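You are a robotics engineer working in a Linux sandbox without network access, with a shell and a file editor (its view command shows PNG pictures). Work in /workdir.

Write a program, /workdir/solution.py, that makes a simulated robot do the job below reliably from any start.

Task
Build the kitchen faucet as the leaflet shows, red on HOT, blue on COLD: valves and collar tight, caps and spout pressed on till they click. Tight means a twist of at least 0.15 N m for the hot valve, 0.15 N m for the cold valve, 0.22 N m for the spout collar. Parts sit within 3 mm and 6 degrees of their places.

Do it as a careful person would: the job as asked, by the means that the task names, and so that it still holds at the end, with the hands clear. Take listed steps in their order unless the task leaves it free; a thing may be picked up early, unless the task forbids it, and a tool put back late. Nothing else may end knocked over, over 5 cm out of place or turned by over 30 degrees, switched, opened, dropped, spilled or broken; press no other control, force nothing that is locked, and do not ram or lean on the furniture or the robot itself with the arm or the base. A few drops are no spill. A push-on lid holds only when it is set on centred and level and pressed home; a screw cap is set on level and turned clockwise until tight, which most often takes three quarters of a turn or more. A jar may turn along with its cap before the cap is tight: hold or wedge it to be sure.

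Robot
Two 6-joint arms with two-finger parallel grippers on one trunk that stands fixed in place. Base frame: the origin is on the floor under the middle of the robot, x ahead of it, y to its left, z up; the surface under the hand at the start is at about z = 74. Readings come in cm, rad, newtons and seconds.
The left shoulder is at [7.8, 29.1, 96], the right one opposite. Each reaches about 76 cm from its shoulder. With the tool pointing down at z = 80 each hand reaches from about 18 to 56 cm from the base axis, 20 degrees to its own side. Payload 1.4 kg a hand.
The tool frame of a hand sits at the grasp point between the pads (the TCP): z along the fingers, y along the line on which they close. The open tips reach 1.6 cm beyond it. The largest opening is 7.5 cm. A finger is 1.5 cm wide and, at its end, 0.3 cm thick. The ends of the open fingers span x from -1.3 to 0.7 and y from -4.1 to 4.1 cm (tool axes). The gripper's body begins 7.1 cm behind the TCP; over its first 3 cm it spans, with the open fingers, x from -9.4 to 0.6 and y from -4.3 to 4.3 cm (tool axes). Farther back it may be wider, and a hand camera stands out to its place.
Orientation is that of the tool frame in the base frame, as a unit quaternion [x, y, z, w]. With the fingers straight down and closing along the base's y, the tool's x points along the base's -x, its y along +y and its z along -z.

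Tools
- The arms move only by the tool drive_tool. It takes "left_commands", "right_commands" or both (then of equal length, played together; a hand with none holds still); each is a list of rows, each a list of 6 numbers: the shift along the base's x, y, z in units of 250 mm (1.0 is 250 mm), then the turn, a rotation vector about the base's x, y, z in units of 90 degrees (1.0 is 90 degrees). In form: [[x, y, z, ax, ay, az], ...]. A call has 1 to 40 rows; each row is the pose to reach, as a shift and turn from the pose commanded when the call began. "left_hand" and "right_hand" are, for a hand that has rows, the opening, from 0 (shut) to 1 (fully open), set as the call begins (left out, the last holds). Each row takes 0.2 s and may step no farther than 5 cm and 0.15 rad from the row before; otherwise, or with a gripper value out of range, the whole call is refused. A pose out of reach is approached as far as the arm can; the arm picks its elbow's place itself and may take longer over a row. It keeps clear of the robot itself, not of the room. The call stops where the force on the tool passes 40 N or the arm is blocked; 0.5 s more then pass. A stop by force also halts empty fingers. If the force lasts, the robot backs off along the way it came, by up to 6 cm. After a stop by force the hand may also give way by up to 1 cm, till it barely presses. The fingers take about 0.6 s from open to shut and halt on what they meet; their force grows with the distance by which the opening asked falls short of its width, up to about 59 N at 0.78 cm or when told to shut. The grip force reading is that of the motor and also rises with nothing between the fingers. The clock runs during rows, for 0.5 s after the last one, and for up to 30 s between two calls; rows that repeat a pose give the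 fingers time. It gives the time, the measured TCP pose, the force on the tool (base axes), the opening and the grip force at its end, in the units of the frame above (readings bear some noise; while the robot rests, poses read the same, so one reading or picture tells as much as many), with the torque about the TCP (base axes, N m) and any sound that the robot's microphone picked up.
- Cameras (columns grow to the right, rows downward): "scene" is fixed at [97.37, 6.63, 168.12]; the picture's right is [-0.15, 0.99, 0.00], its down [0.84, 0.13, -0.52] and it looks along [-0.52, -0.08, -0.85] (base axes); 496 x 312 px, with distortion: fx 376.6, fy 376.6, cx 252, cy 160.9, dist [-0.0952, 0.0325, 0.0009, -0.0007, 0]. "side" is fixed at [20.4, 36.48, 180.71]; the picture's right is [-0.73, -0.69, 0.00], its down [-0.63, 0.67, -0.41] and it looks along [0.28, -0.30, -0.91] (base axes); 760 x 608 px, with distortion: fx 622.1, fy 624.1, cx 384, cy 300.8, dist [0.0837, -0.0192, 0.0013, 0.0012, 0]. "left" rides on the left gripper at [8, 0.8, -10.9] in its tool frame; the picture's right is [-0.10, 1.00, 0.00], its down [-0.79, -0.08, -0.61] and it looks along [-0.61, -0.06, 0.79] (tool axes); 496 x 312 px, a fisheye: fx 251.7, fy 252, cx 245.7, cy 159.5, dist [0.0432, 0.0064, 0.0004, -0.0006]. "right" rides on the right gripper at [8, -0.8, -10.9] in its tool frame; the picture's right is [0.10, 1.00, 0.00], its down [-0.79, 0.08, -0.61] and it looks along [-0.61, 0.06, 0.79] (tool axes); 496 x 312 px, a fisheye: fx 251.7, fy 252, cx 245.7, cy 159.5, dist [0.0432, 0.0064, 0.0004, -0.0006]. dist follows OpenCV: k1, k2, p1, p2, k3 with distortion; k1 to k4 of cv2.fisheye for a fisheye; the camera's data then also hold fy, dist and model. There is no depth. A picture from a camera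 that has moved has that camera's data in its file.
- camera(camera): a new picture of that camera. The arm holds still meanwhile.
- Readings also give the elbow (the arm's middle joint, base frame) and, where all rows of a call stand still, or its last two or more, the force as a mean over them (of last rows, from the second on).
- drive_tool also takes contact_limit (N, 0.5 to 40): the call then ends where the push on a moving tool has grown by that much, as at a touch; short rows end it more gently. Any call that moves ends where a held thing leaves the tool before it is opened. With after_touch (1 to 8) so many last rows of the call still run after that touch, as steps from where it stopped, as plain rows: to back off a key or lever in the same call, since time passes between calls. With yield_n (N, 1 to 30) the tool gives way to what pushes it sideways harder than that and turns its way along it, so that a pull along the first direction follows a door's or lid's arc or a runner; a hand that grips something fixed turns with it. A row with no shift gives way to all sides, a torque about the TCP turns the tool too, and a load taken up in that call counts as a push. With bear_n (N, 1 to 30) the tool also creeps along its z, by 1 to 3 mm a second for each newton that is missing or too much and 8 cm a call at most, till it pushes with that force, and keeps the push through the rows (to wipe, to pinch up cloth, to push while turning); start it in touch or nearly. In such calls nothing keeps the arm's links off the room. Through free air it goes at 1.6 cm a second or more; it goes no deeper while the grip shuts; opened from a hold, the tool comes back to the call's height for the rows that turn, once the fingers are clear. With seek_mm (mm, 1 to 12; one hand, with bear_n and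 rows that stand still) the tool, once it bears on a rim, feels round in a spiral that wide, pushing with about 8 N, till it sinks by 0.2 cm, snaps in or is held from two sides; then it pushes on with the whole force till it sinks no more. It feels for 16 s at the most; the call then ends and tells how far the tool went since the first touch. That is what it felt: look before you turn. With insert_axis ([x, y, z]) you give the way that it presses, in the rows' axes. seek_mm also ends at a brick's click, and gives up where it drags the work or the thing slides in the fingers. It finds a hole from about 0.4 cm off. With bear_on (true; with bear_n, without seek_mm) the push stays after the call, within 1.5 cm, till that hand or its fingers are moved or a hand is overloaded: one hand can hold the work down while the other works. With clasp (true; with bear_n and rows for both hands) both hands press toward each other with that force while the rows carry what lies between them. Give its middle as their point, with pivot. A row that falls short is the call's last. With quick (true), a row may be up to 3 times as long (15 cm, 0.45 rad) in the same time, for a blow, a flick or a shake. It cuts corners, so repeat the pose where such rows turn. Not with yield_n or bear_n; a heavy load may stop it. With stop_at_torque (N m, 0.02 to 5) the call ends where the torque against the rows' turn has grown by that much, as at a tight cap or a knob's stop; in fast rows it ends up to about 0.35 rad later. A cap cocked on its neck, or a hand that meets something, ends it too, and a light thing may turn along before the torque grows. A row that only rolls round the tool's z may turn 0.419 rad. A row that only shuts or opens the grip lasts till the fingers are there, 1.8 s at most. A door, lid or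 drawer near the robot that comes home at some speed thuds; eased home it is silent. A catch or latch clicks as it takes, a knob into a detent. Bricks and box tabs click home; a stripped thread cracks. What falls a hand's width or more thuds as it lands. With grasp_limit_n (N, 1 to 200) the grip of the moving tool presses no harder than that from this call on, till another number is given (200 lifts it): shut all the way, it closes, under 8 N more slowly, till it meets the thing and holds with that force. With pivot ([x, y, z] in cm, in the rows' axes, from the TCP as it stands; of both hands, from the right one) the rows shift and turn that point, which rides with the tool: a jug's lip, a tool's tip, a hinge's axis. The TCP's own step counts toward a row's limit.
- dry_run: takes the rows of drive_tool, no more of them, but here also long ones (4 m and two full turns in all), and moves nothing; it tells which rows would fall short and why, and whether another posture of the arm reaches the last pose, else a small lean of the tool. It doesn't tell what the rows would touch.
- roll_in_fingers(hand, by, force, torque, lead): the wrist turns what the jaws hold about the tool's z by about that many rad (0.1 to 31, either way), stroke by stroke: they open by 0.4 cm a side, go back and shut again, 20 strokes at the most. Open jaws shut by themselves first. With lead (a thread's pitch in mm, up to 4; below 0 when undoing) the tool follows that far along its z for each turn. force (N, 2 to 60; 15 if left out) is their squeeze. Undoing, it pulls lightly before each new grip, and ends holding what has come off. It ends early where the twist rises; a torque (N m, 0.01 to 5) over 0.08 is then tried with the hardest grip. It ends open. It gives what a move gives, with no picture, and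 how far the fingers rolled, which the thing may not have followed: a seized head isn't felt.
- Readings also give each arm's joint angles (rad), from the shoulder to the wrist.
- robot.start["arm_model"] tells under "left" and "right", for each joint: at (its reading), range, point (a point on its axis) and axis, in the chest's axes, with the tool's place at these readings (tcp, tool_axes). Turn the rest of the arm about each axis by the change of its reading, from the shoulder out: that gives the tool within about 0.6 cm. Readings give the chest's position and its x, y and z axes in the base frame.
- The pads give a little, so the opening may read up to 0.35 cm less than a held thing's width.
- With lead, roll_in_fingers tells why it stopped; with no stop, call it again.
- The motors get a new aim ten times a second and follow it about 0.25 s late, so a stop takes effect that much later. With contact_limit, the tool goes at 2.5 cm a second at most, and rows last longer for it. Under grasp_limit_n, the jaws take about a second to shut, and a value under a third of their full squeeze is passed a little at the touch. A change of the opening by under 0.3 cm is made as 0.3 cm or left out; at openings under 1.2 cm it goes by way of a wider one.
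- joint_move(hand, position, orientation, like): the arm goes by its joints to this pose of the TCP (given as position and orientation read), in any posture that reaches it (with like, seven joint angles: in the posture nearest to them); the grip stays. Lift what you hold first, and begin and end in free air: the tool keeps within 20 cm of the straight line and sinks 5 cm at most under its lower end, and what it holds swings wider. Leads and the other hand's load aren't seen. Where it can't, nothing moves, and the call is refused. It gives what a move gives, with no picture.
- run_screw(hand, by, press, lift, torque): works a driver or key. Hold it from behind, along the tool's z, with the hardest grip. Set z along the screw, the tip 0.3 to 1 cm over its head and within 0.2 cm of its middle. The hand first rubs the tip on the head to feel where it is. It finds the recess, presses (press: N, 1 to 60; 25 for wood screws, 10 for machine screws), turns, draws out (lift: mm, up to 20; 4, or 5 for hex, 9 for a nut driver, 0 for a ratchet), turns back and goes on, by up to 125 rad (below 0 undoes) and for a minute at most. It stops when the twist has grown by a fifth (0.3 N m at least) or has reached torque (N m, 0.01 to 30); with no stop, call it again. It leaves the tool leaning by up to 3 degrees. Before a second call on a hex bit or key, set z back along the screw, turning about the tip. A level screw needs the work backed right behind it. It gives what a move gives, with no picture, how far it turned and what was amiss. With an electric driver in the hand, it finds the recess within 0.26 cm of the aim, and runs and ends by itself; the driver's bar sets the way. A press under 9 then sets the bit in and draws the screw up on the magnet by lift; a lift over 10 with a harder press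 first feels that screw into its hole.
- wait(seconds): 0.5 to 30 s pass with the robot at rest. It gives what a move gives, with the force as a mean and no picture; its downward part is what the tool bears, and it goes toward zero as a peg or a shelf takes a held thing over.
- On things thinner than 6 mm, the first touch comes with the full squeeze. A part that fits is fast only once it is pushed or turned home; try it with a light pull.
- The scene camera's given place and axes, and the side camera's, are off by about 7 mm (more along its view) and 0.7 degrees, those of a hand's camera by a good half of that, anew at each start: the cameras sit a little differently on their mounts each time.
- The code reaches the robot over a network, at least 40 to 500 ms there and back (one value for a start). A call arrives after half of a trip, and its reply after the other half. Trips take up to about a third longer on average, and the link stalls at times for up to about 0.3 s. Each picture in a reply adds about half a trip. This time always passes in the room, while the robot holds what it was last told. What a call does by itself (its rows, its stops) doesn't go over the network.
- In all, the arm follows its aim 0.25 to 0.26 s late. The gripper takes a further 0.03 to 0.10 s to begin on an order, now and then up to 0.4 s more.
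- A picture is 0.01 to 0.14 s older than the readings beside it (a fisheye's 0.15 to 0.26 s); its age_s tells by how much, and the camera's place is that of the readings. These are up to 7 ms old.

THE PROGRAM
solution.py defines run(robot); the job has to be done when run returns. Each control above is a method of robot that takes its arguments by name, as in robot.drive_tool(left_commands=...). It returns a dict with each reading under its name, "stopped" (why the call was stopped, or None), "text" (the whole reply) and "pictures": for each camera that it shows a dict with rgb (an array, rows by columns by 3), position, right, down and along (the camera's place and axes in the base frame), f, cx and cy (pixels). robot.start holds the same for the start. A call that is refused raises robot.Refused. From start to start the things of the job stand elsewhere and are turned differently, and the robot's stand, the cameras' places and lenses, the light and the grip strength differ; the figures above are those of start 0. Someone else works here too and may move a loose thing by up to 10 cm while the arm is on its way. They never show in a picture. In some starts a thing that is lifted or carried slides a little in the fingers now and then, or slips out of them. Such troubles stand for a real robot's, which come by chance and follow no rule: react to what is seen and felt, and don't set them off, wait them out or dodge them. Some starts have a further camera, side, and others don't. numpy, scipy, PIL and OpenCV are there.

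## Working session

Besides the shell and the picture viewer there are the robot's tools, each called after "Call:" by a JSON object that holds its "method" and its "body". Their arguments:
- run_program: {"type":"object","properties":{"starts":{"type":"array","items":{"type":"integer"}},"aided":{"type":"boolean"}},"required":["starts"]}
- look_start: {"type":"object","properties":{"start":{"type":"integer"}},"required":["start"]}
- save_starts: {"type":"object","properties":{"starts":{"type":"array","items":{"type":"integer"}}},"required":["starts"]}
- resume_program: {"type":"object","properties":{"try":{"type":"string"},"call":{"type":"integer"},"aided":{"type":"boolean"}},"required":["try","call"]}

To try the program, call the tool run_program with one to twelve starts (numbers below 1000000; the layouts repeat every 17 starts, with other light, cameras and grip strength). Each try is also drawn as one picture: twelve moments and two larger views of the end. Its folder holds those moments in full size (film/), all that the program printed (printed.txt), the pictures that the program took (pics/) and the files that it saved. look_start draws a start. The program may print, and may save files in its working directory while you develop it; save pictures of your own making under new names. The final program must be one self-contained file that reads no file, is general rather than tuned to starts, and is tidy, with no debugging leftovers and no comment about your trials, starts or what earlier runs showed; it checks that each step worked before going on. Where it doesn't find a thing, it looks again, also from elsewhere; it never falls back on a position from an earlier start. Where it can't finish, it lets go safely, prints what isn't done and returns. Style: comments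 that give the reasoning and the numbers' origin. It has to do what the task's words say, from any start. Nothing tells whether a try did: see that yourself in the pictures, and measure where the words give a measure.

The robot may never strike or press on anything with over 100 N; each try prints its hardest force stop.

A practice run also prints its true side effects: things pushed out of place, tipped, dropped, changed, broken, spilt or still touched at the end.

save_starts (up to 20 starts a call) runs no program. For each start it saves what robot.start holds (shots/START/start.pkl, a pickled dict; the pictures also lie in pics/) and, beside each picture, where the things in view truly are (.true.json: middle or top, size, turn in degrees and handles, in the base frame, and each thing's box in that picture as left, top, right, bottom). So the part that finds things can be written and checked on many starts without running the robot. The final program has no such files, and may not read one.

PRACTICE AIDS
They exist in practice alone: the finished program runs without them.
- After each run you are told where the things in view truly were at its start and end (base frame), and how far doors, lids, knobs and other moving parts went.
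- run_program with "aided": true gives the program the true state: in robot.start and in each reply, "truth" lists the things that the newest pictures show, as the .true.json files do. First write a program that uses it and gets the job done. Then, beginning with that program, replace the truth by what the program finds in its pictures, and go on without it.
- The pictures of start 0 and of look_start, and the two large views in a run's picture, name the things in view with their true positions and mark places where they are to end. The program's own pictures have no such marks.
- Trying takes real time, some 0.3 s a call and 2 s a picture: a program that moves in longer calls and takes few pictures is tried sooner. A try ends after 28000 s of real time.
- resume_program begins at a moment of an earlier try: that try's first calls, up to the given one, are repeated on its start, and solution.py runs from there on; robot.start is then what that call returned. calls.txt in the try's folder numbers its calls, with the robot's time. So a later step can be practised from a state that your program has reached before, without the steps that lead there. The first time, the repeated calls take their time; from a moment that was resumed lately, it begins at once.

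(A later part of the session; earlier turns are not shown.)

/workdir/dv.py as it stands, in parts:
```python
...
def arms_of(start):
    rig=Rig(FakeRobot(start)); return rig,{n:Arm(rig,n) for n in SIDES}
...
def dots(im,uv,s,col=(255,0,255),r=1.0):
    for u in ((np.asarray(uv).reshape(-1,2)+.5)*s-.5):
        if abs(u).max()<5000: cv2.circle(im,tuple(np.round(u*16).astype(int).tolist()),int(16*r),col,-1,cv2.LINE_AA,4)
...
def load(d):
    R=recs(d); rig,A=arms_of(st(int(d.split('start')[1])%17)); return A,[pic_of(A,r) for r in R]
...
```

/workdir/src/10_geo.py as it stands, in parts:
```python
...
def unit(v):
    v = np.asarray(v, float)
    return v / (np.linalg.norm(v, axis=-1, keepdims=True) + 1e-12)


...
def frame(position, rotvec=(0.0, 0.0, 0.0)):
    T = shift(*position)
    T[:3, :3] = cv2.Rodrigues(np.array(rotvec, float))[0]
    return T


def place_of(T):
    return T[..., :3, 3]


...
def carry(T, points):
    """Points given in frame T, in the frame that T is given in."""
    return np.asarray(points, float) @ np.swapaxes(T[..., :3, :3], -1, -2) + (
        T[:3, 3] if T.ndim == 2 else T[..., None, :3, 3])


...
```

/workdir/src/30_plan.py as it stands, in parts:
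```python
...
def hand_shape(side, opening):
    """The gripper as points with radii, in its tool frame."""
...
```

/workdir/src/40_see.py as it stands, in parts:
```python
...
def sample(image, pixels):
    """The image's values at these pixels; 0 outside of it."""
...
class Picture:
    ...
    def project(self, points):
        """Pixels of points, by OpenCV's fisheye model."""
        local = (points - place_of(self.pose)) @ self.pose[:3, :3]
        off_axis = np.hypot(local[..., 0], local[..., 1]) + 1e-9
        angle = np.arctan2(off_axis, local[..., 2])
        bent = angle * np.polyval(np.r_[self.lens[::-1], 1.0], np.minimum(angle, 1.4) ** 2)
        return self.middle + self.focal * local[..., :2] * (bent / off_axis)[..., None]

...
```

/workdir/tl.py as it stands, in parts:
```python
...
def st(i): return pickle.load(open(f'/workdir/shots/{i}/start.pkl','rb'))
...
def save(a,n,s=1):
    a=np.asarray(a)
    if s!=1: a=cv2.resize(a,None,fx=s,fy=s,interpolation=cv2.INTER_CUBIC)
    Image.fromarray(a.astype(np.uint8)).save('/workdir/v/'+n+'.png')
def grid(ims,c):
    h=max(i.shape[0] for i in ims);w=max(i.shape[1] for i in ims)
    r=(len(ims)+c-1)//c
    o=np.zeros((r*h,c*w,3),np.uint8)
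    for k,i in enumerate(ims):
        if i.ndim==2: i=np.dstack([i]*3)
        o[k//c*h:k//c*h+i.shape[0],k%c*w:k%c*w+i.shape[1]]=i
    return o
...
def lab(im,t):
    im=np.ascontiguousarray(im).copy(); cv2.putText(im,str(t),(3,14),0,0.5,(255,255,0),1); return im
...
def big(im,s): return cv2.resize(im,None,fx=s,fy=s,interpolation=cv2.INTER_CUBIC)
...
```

View /workdir/v/lay.png

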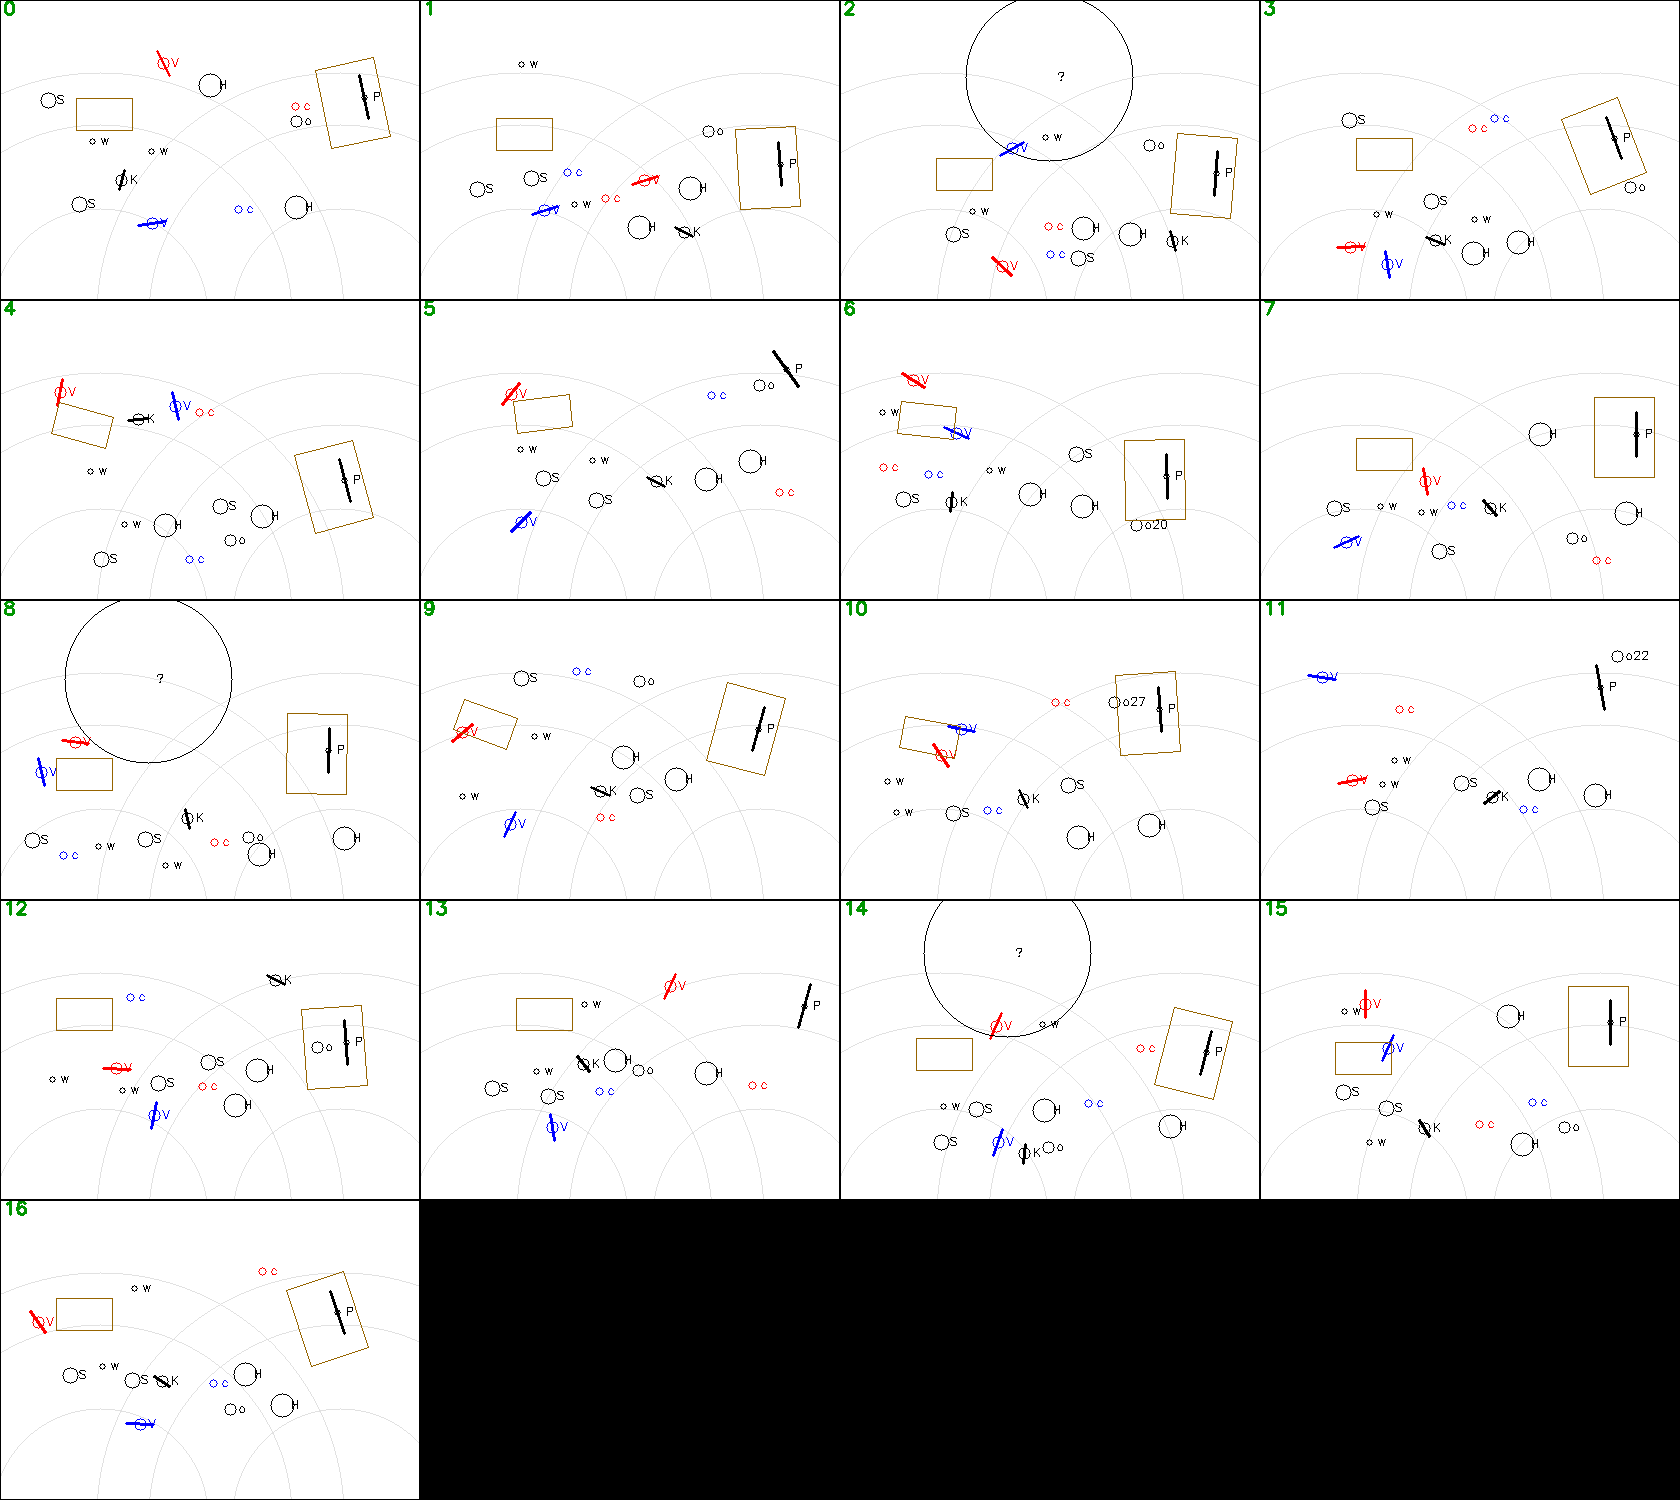

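```bash
cd /workdir; python3 - <<E
from dv import *
A,P=load('018_start10')
save(grid([lab(p.rgb,f'{p.n} {p.tag} {p.arm.name}') for p in P if p.tag=='table'],3),'g1')
E
cat dev/prof2.py | head -60; cat dev/bias.py
```

```text
import sys; sys.path.insert(0,'/workdir/dev')
from prof import *
def subst(O,k,old,new): return [[tuple(new if (j==k and v==old) else v for j,v in enumerate(c)) for c in o] for o in O]
def score(name,O,K):
    pcs=build(name,O); s=0
    for p,pose,piv in K:
        w,c,m=edges_near(p,pcs,pose,piv,2.5,()); s+=(c*np.exp(-.5*(w/.8)**2)).max(1).mean()
    return s/len(K)
def tune(name,O,K,H,rounds=(.08,.05,.03,.02)):
    for st_ in rounds:
        best=score(name,O,K)
        for k in(0,1):
            for v in sorted({c[k] for o in O for c in o}):
                if v==0 or (k==1 and v==H): continue
                for d in(st_,-st_):
                    n=round(v+d,3)
                    if any(abs(c[k]-n)<.015 for o in O for c in o if c[k]!=v): continue
                    O2=subst(O,k,v,n); s=score(name,O2,K)
                    if s>best+.001: best,O=s,O2; break
        pcs=build(name,O); F=[Fit(pcs,pose,piv,(.08,.08,.05),(.01,.01,.03),[p]) for p,pose,piv in K]; K=[(k[0],f.pose,f.pivot) for k,f in zip(K,F)]
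    return O,K,best
if __name__=='__main__':
    C=allpics(); ims=[]
    OUT['hot index cap']=[[(0,0,RED),(1,0,RED),(1,1.25,RED),(0,1.5,RED)]]
    for name,h,H in(('valve shroud',52,5.2),('spout collar',48,4.8),('cross handle',55,1.6),('hot valve',58,6.7),('jumper washer',30,2.8),('hot index cap',25,1.5),('spout seal',32,.5)):
        pcs=build(name,OUT[name]); K=cases(name,C,14,34 if name=='hot valve' else 30); F=[first_fit(pcs,p,t) for d,p,t in K]
        m=np.median([f.support for f in F]); K=[(p,f.pose,f.pivot) for (d,p,t),f in zip(K,F) if f.support>.85*m and f.count>25]
        s0=score(name,OUT[name],K); O,K,s=tune(name,OUT[name],K,H); print(name,len(K),round(s0,2),round(s,2),[[c[:2] for c in o] for o in O])
from dv import *
import dv,collections
R=collections.defaultdict(list); out={}
for i in range(12):
    A,P=load(f'018_start{i}'); FA,mis=calib(P); 
    e=np.array([np.r_[carry(p.fixed@inverse(p.pose),carry(FA,[0,0,80]))-carry(FA,[0,0,80]),57.3*rotvec_between(p.pose,p.fixed)] for p in P if p.fixed is not None and p.tag=='faucet'])
    print(i,FA[:2,3],round(np.degrees(heading(FA[:,0])),1),len(mis),np.median(mis).round(1),mis.max().round(1),e.std(0))
    out[i]=(FA,{h:A[h].errors for h in A})
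    for p in P:
        if p.fixed is None or p.tag!='faucet': continue
        p.pose=p.fixed; M=FA@FAUCET_MIDDLE
        pcs=[copy.copy(q) for q in [BLOCK,DECK]+PIPES]
        for q in pcs: q.pose=inverse(FAUCET_MIDDLE)@q.pose
        for k,q in enumerate(pcs):
            if k==1: continue
            e0=q.edges
            def cat(r,k=k,q=q):
                l=r[:,:3]-place_of(q.pose)*[1,1,0]; 
                if k==0: return np.array([('top' if z>-2 else 'bot')+('x' if abs(o)>.5 else 'y') for z,o in zip(l[:,2],r[:,6])])
                rr=np.hypot(l[:,0],l[:,1]); n='seat' if k<4 else 'post'
                return np.array([n+('side' if abs(t)>.5 else 'foot' if z<.5 else 'inner' if a<q.corners[1,0]-.1 else 'outer')+('c' if c.any() else 'u')+('' if abs(t)>.5 else 'far' if (pt[:2]@(eye-place_of(q.pose))[:2])<0 else 'near') for a,z,t,c,pt in zip(rr,l[:,2],r[:,5],r[:,9:],l)])
            eye=carry(inverse(M),place_of(p.pose)); r=e0(eye,.27); C=cat(r)
            for c in set(C):
                w=types.SimpleNamespace(edges=lambda e,s:r[C==c],contains=lambda x:np.any([z.contains(x) for z in pcs],0))
                wh,cl,mo=edges_near(p,[w],M,2.5,())
                if len(wh)>2: R[c].append((i,np.median(wh[:,0]),np.mean(cl[:,0]),len(wh)))
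pickle.dump(out,open('v/cal.pkl','wb'))
for c in sorted(R):
    a=np.array(R[c]); print(c,len(a),'px',a[:,1].mean().round(2),a[:,1].std().round(2),'clear',a[:,2].mean().round(2),'n',a[:,3].mean().round())
```

View /workdir/v/g1.png

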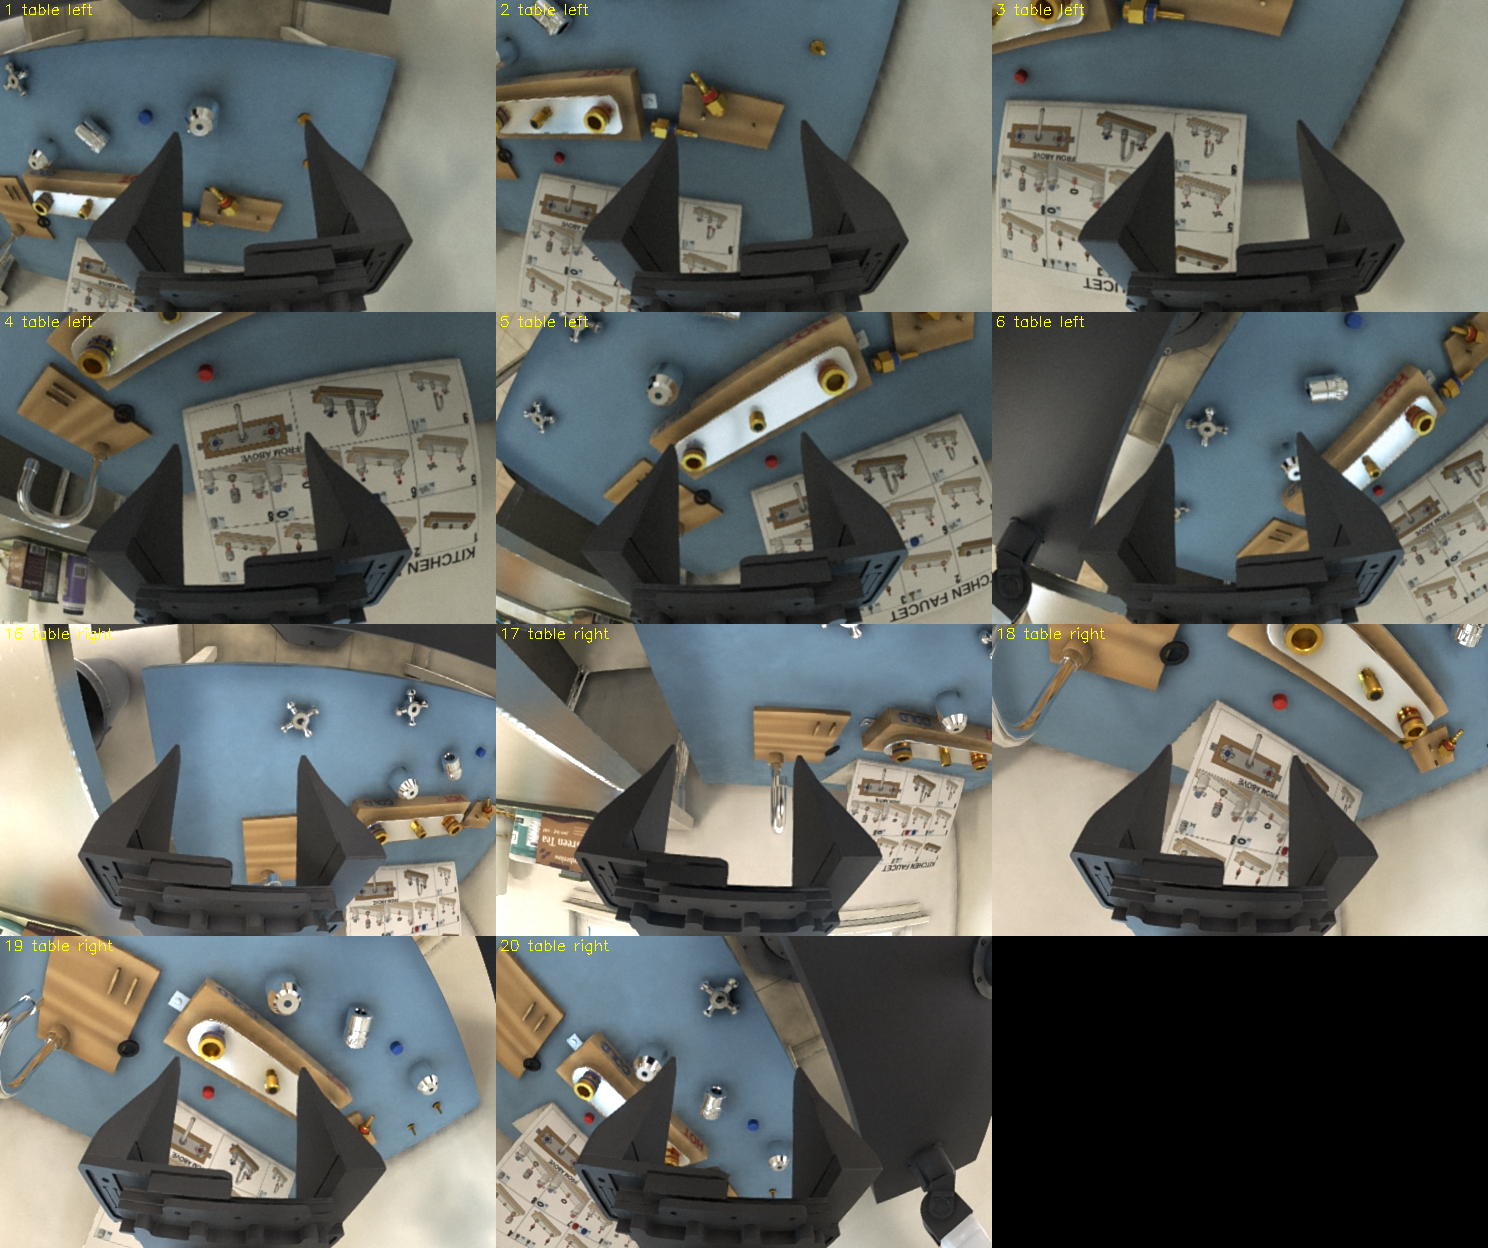

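```bash
cd /workdir; python3 - <<E
from dv import *
ims=[]
for d in ('018_start3',):
  A,P=load(d)
  for h in A:
    for tag in ('faucet','narrow'):
        ps=[p for p in P if p.arm.name==h and (p.tag!='narrow')==(tag!='narrow')]
        m=np.max([p.rgb for p in ps],0) if tag!='narrow' else ps[0].rgb
        m=(255*(m/255.)**.6).astype(np.uint8)
        p=ps[0]; im=big(m,3)
        pts=hand_shape(p.arm.side,p.opening)[0]; dots(im,p.project(carry(p.tool,pts[pts[:,2]>-7])),3,r=2)
        ims.append(im[300:936,230:1260]); print(p.opening)
save(grid(ims,2),'g1')
E
```

```text
7.5
1.98
7.5
2.01
```

View /workdir/v/g1.png

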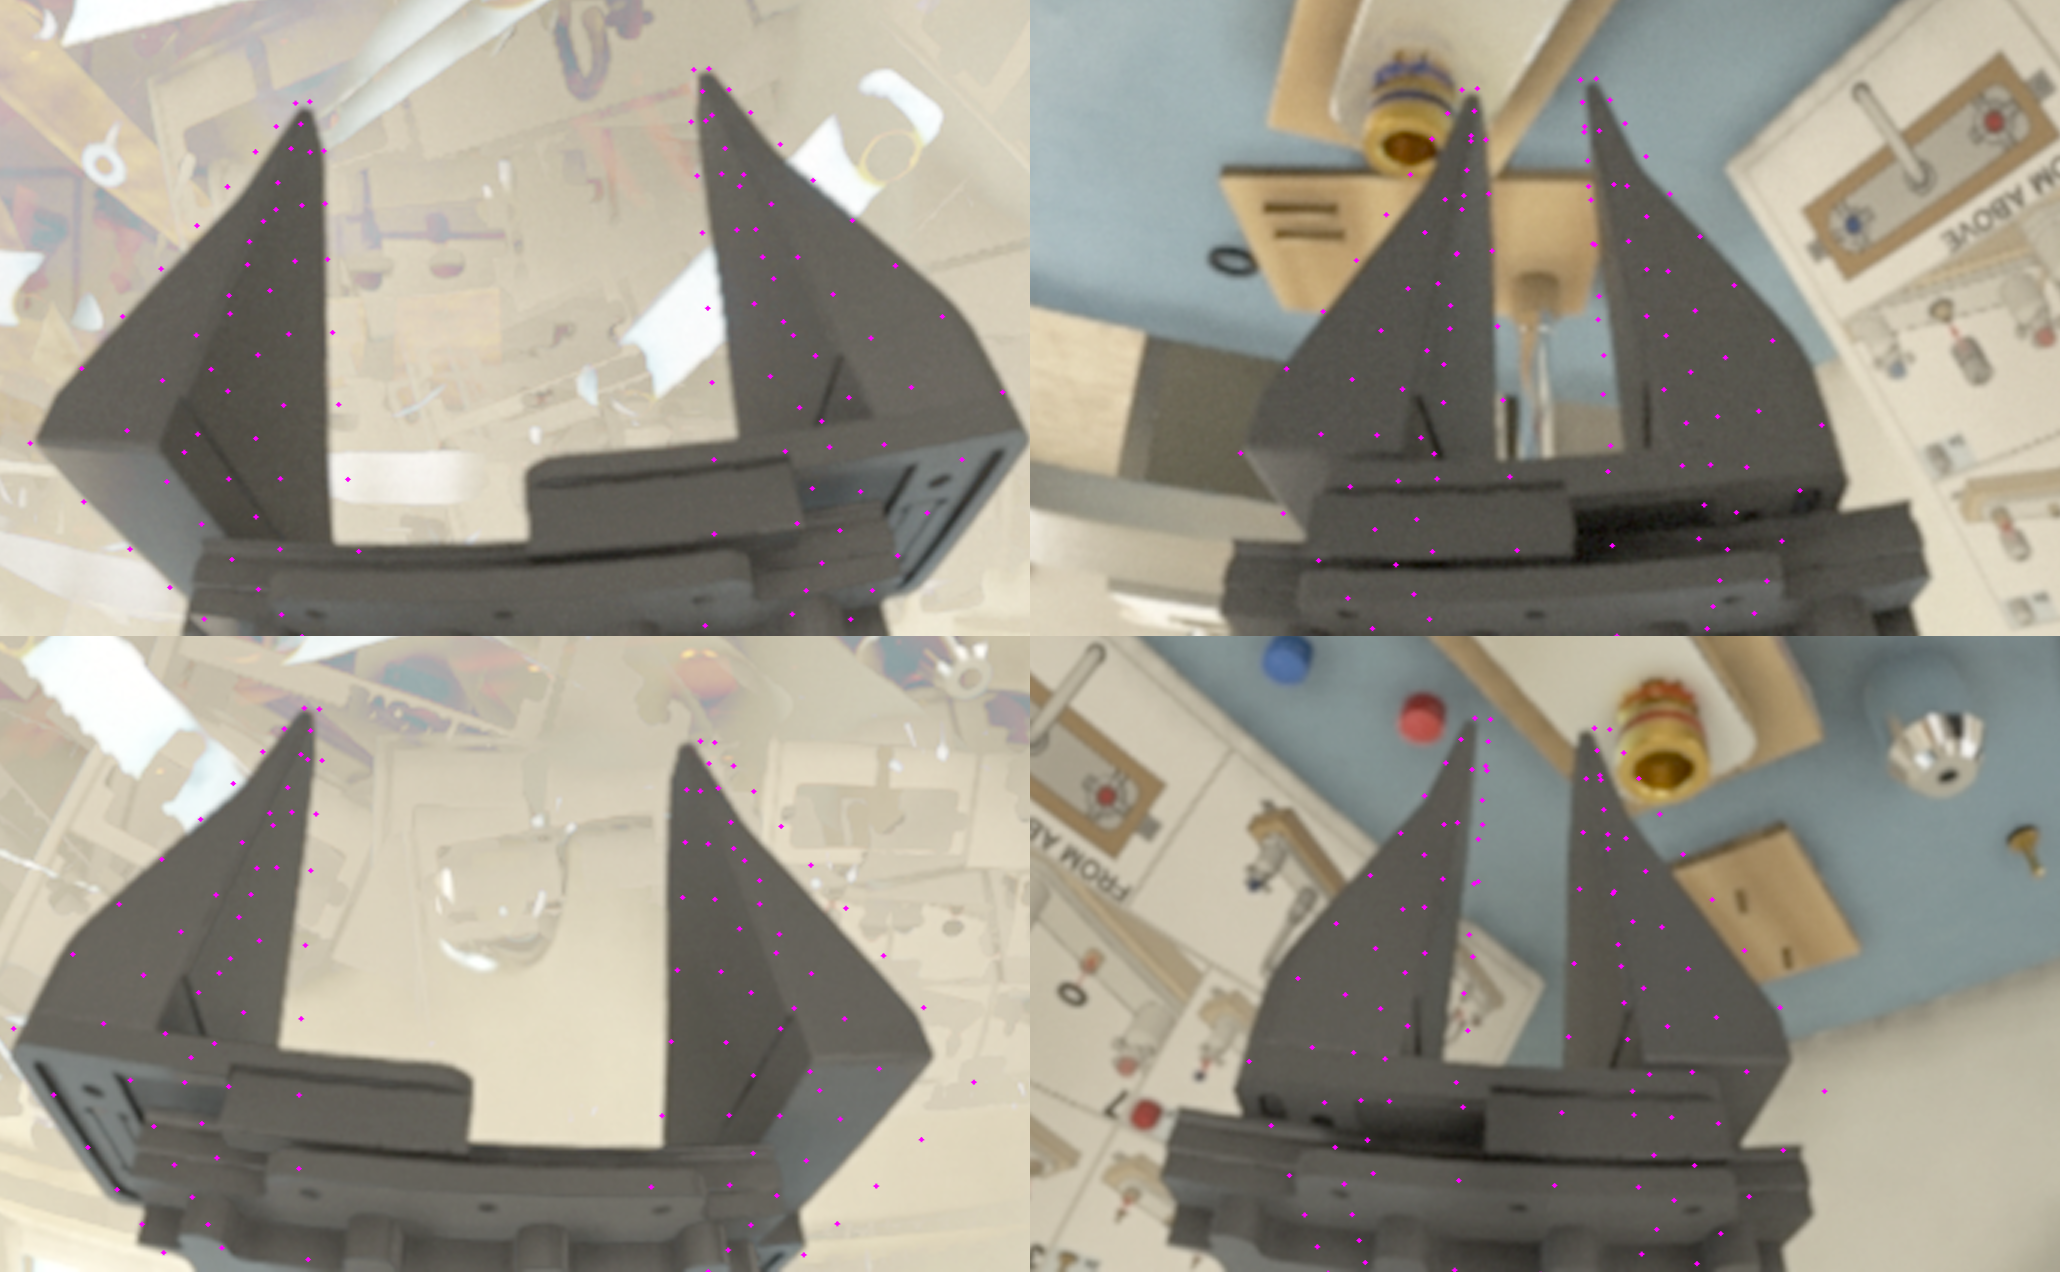

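```bash
cd /workdir; cat > dev/fing.py <<'E'
from dv import *
from scipy.optimize import least_squares as LS
D=[]
for i in range(12):
    A,P=load(f'018_start{i}')
    for h in A:
        ps=[p for p in P if p.arm.name==h and p.tag!='narrow']; m=copy.copy(ps[0]); m.smooth=np.percentile([p.smooth for p in ps],60,axis=0).astype(np.float32)
        n=[p for p in P if p.arm.name==h and p.tag=='narrow'][0]
        for q in(m,n): q.materials=q.free=None
        D.append((A[h].given_mount,[m,n]))
V0=np.array([[-4.6,0,-2.5],[-3.0,0,-1.0],[-1.2,0,.7],[-.3,0,1.5],[.55,.02,1.55],[.55,.25,1.55],[.65,.45,.6],[.65,.7,-.4],[.65,1.15,-2],[.65,1.7,-4],[.65,2.1,-5],[.65,2.3,-6.2]])
NS=[6,8,6,3,2,6,6,8,10,6,6]
def pts(V,w):
    Q=np.concatenate([a+(b-a)*((np.arange(n)[:,None]+.5)/n) for a,b,n in zip(V,V[1:],NS)]); T=np.concatenate([np.tile(b-a,(n,1)) for a,b,n in zip(V,V[1:],NS)])
    Q=Q+[0,w/2,0]; return np.r_[Q,Q*[1,-1,1]],np.r_[T,T*[1,-1,1]],np.r_[np.ones(len(Q)),-np.ones(len(Q))]
def proj(p,M,e,Q): p.pose=M@frame(e[:3],np.radians(e[3:])); return p.project(Q)
V=V0.copy(); Es=np.zeros((len(D),6))
for it,wd in enumerate((8,6,4,3,2.5,2,2)):
    obs=[]
    for (M,ps),e in zip(D,Es):
        o=[]
        for p in ps:
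            Q,T,s=pts(V,p.opening); u=proj(p,M,e,Q); t=unit(proj(p,M,e,Q+.01*T)-u); n=t[:,::-1]*[-1,1]*s[:,None]
            of=np.arange(-wd-1,wd+1.01,.25); g=sample(p.smooth,u[:,None]+of[:,None]*n[:,None]).mean(-1); st_=g[:,8:]-g[:,:-8]; k=(st_*np.exp(-.5*(of[4:-4]/wd)**2)).argmax(1)
            k2=np.clip(k,1,st_.shape[1]-2); w=np.clip(st_[np.arange(len(k)),k]/25,0,1); o.append((u+n*of[4:-4][k][:,None],n,w))
        obs.append(o)
    def res(V,e,k): return np.concatenate([((proj(p,D[k][0],e,pts(V,p.opening)[0])-u)*n).sum(1)*w for p,(u,n,w) in zip(D[k][1],obs[k])])
    for r in range(3):
        for k in range(len(D)): Es[k]=LS(lambda e:np.r_[res(V,e,k),e/[.3,.3,.3,.6,.6,.6]*.7],Es[k],loss='cauchy',f_scale=max(wd/4,.5)*1.5).x
        Es-=Es.mean(0)
        V=LS(lambda v:np.concatenate([res(v.reshape(-1,3),Es[k],k) for k in range(len(D))]+[(v-V0.ravel())*4]),V.ravel(),loss='soft_l1',f_scale=.5).x.reshape(-1,3)
    R=np.array([res(V,Es[k],k) for k in range(len(D))]); print(it,np.median(abs(R)),Es.std(0),Es.mean(0))
print(V); pickle.dump((V,Es),open('v/fing.pkl','wb'))
ims=[]
for k in (0,7):
  for p in D[k][1]:
    im=big(np.clip(p.smooth*1.5,0,255).astype(np.uint8),3); dots(im,proj(p,D[k][0],Es[k],pts(V,p.opening)[0]),3,r=1.5); ims.append(im[300:800,230:1260])
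save(grid(ims,2),'g1')
E
time python3 - < dev/fing.py
```

```text
0 0.44283307145596784 [0.33 0.46 0.21 2.37 1.22 1.21] [ 0.  0. -0.  0.  0. -0.]
1 0.37734349789277444 [0.52 0.52 0.28 2.76 1.98 1.61] [ 0. -0.  0.  0. -0.  0.]
2 0.2522523945547888 [0.51 0.58 0.32 3.26 2.03 1.72] [ 0. -0. -0.  0. -0.  0.]
3 0.14154771943806818 [0.52 0.64 0.34 3.47 2.12 1.8 ] [ 0. -0.  0. -0. -0.  0.]
4 0.11001928305168532 [0.5  0.72 0.36 3.88 2.05 2.02] [-0.  0.  0.  0.  0.  0.]
5 0.0773444372894133 [0.49 0.75 0.37 4.05 2.02 2.12] [-0. -0. -0. -0.  0.  0.]
6 0.07596921016765648 [0.48 0.78 0.37 4.21 1.99 2.18] [ 0.  0.  0. -0.  0.  0.]
[[-4.6  -0.23 -2.5 ]
 [-3.28 -0.28 -0.96]
 [-1.53 -0.18  1.25]
 [-1.66  0.85  4.39]
 [ 1.39  0.22  1.07]
 [ 0.68  0.06  1.55]
 [-0.15  0.07  1.35]
 [ 2.09  0.47 -2.7 ]
 [ 0.94  1.68 -3.6 ]
 [ 0.8   1.95 -3.51]
 [ 0.82  2.21 -4.82]
 [ 0.24  2.3  -6.15]]
real	1m42.372s
user	1m39.399s
sys	0m1.024s
```

View /workdir/v/g1.png

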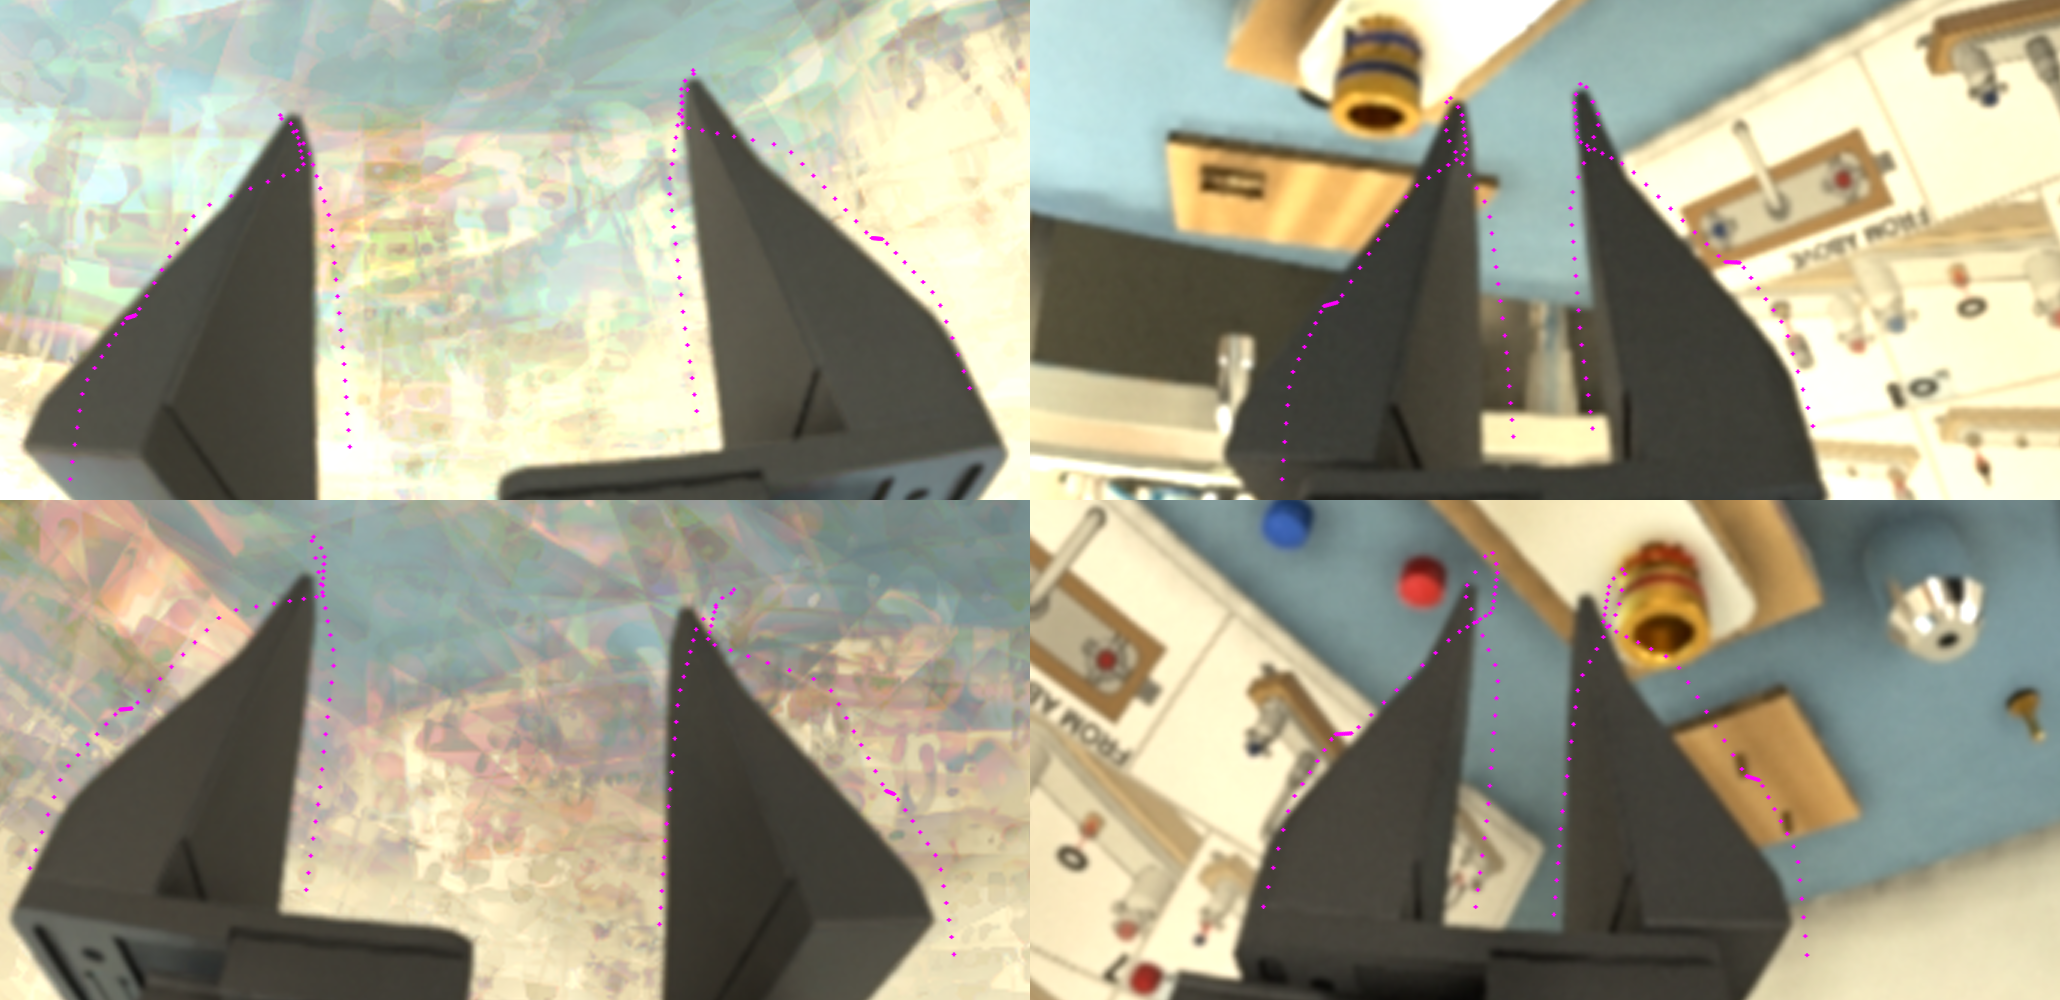

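```bash
cd /workdir; python3 - <<E
from dv import *
V,Es=pickle.load(open('v/fing.pkl','rb')); print(Es[0::2].mean(0),Es[0::2].std(0)); print(Es[1::2].mean(0),Es[1::2].std(0))
for i in range(3):
    rig,A=arms_of(st(i))
    for h in A: print(h,place_of(A[h].given_mount),A[h].given_mount[:3,:3].T.ravel(), st(i)['pictures'][h]['f'],st(i)['pictures'][h]['cx'],st(i)['pictures'][h]['cy'])
E
```

```text
[ 0.07  0.14 -0.13  0.78  0.04  0.52] [0.58 0.27 0.36 1.67 2.49 1.87]
[-0.07 -0.14  0.13 -0.78 -0.04 -0.52] [0.34 1.04 0.32 5.61 1.32 2.35]
left [  8.08   0.84 -10.84] [-0.1   1.   -0.   -0.79 -0.08 -0.61 -0.61 -0.06  0.79] 251.7 245.7 159.5
right [  8.    -0.77 -10.91] [ 0.1   1.   -0.   -0.79  0.08 -0.61 -0.61  0.06  0.79] 251.7 245.7 159.5
left [  7.95   0.88 -10.81] [-0.1   1.    0.   -0.79 -0.07 -0.61 -0.61 -0.06  0.79] 251.7 245.7 159.5
right [  8.05  -0.8  -10.89] [ 0.1   1.    0.   -0.79  0.08 -0.61 -0.61  0.06  0.79] 251.7 245.7 159.5
left [  8.02   0.89 -10.87] [-0.1   1.   -0.   -0.79 -0.08 -0.61 -0.61 -0.06  0.79] 251.7 245.7 159.5
right [  8.    -0.81 -10.91] [ 0.1   1.    0.   -0.79  0.08 -0.61 -0.61  0.06  0.79] 251.7 245.7 159.5
```

```bash
cd /workdir; sed -i 's/n=t\[:,::-1\]\*\[-1,1\]\*s/n=t[:,::-1]*[1,-1]*s/; s/for r in range(3):/for r in range(2):/' dev/fing.py; time python3 - < dev/fing.py
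```

```text
0 1.0780832208434803 [0.13 0.17 0.41 0.41 0.51 0.31] [ 0. -0.  0.  0.  0. -0.]
1 1.1428035624718285 [0.24 0.19 0.44 0.24 0.43 0.29] [ 0.  0.  0.  0.  0. -0.]
2 1.0689970871896737 [0.26 0.2  0.44 0.25 0.49 0.27] [ 0.  0.  0. -0. -0.  0.]
3 1.0030425047583917 [0.26 0.2  0.44 0.25 0.49 0.28] [ 0.  0. -0. -0. -0.  0.]
4 0.9735867223012769 [0.26 0.19 0.44 0.24 0.48 0.28] [ 0. -0. -0.  0.  0.  0.]
5 0.8088076262515478 [0.26 0.19 0.44 0.24 0.47 0.27] [-0.  0.  0. -0.  0. -0.]
6 0.7895096630563114 [0.26 0.2  0.45 0.23 0.46 0.28] [ 0.  0. -0. -0.  0.  0.]
[[-4.36  0.21 -2.66]
 [-2.79  0.08 -1.03]
 [-1.31  0.02  0.77]
 [-0.41  0.03  1.68]
 [ 0.69 -0.02  1.5 ]
 [ 0.66  0.28  1.58]
 [ 0.65  0.47  0.62]
 [ 0.52  0.77 -0.57]
 [ 0.62  0.85 -1.24]
 [ 0.59  2.02 -3.93]
 [ 0.58  2.49 -5.04]
 [ 0.54  2.56 -6.19]]
real	0m59.878s
user	0m58.583s
sys	0m0.799s
```

View /workdir/v/g1.png

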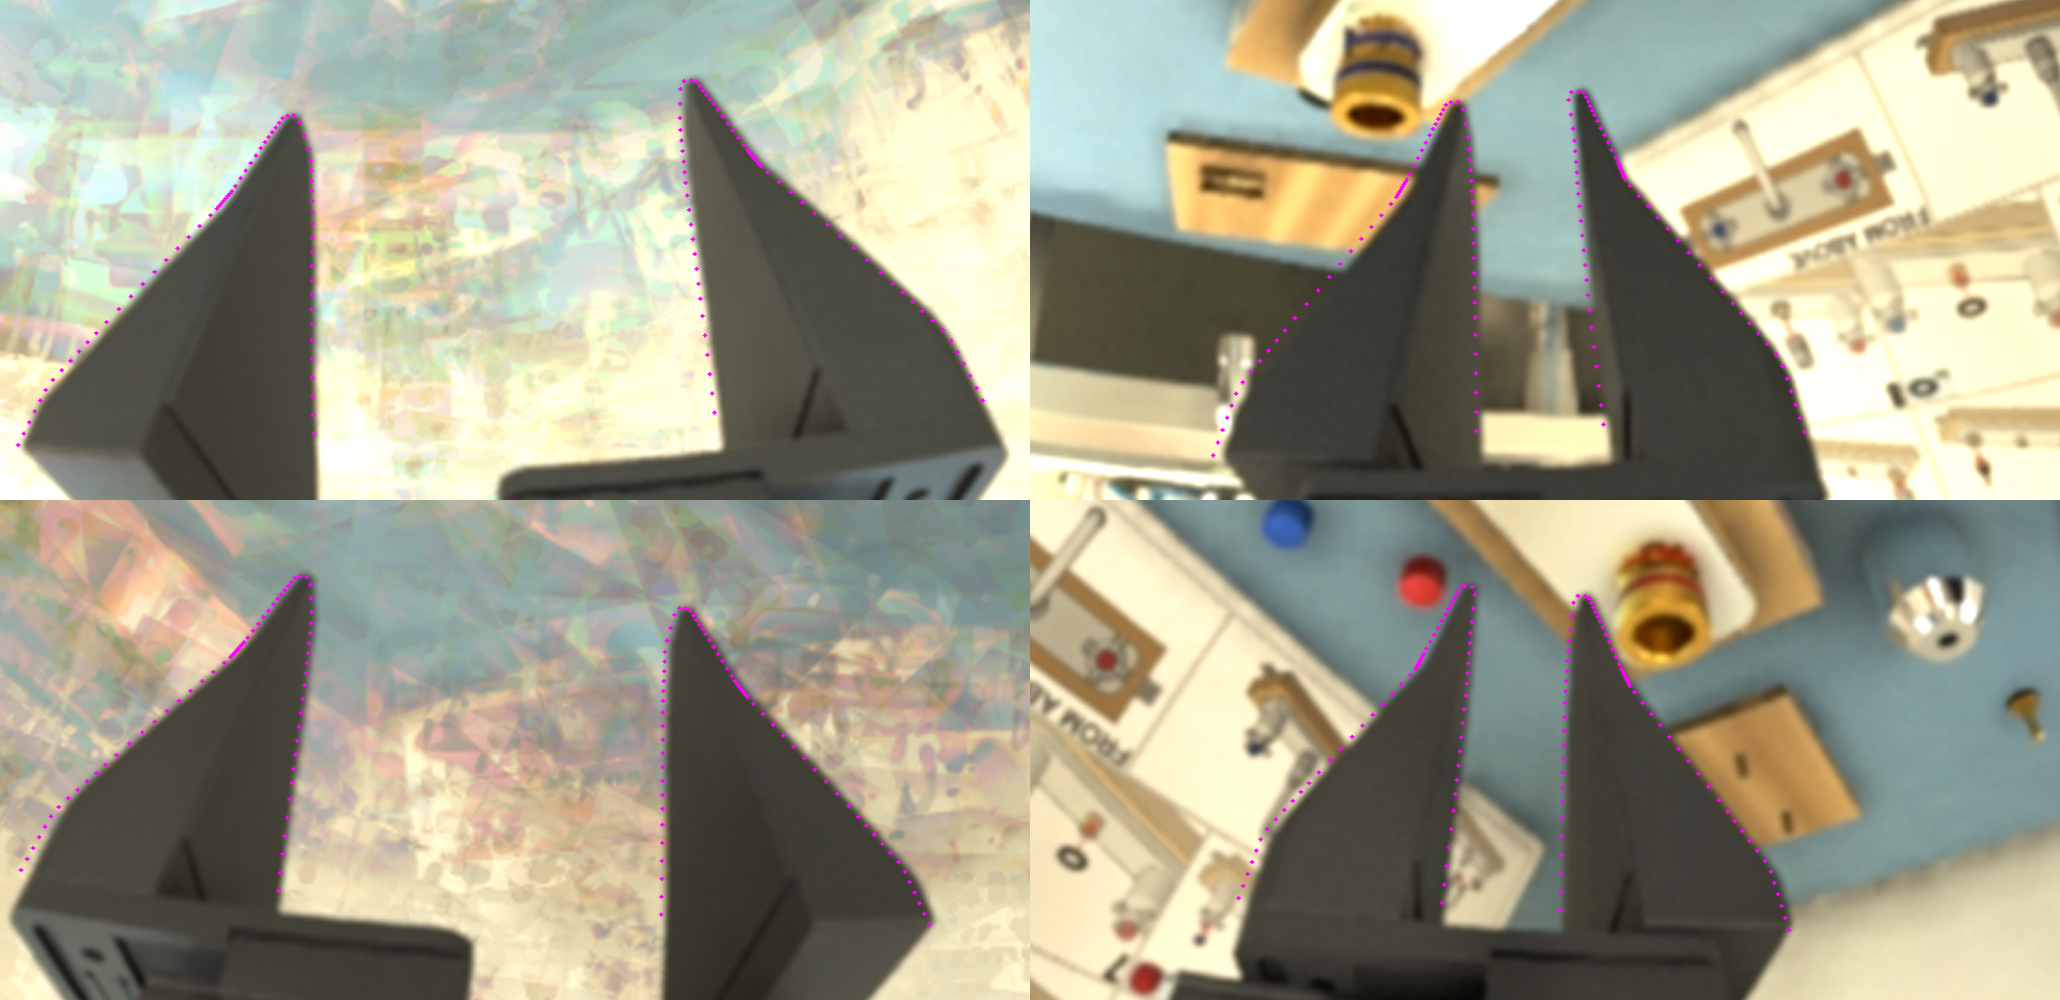

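```bash
cd /workdir; python3 - <<'E'
s=open('dev/fing.py').read()
s=s.replace("V=V0.copy(); Es=np.zeros((len(D),6))","V0=np.array([[-4.36,0.1,-2.66],[-2.79,0.05,-1.03],[-1.31,0.02,0.77],[-0.41,0.0,1.6],[0.6,0.0,1.55],[0.6,0.28,1.55],[0.6,0.47,0.62],[0.6,0.7,-0.4],[0.6,0.85,-1.24],[0.6,2.0,-3.93],[0.6,2.45,-5.04],[0.6,2.56,-6.19]]); V0=np.r_[V0,V0]; V=V0.copy(); Es=pickle.load(open('v/fing.pkl','rb'))[1]\npts1=pts\ndef pts(V,w):\n    a,b=pts1(V[:12],w),pts1(V[12:],w); n=len(a[0])//2; return [np.r_[x[:n],y[n:]] for x,y in zip(a,b)]")
s=s.replace("(8,6,4,3,2.5,2,2)","(5,4,3,2.5,2)").replace("print(V); pickle.dump((V,Es),open('v/fing.pkl','wb'))","print(np.c_[V[:12],V[12:]]); pickle.dump((V,Es),open('v/fing2.pkl','wb')); print(Es[::2].mean(0),Es[1::2].mean(0))")
open('dev/fing2.py','w').write(s)
E
time python3 - < dev/fing2.py
```

```text
0 0.206489750943972 [0.24 0.19 0.44 0.24 0.41 0.3 ] [ 0.  0.  0. -0. -0.  0.]
1 0.1923920861646763 [0.24 0.19 0.44 0.22 0.41 0.28] [-0. -0. -0.  0.  0. -0.]
2 0.209303591868061 [0.23 0.19 0.44 0.22 0.4  0.28] [ 0. -0.  0. -0.  0. -0.]
3 0.21673316435569806 [0.23 0.19 0.44 0.22 0.39 0.28] [-0. -0.  0. -0. -0. -0.]
4 0.19164582993715426 [0.23 0.19 0.44 0.22 0.4  0.28] [ 0. -0. -0.  0. -0.  0.]
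[[-4.32  0.27 -2.69 -4.32  0.12 -2.69]
 [-2.77  0.16 -1.03 -2.78  0.01 -1.05]
 [-1.57  0.07  0.25 -1.55 -0.07  0.28]
 [-0.39  0.08  1.57 -0.42 -0.06  1.59]
 [ 0.65  0.08  1.55  0.66 -0.07  1.53]
 [ 0.69  0.34  1.59  0.69  0.19  1.57]
 [ 0.68  0.52  0.66  0.68  0.37  0.61]
 [ 0.66  0.72 -0.42  0.64  0.59 -0.51]
 [ 0.68  0.85 -1.19  0.66  0.7  -1.16]
 [ 0.63  2.3  -4.49  0.62  2.15 -4.55]
 [ 0.71  2.51 -5.31  0.7   2.33 -5.32]
 [ 0.75  2.51 -6.2   0.72  2.34 -6.19]]
[ 0.1   0.02 -0.02  0.08 -0.27 -0.09] [-0.1  -0.02  0.02 -0.08  0.27  0.09]
real	1m43.218s
user	1m48.779s
sys	0m0.793s
```

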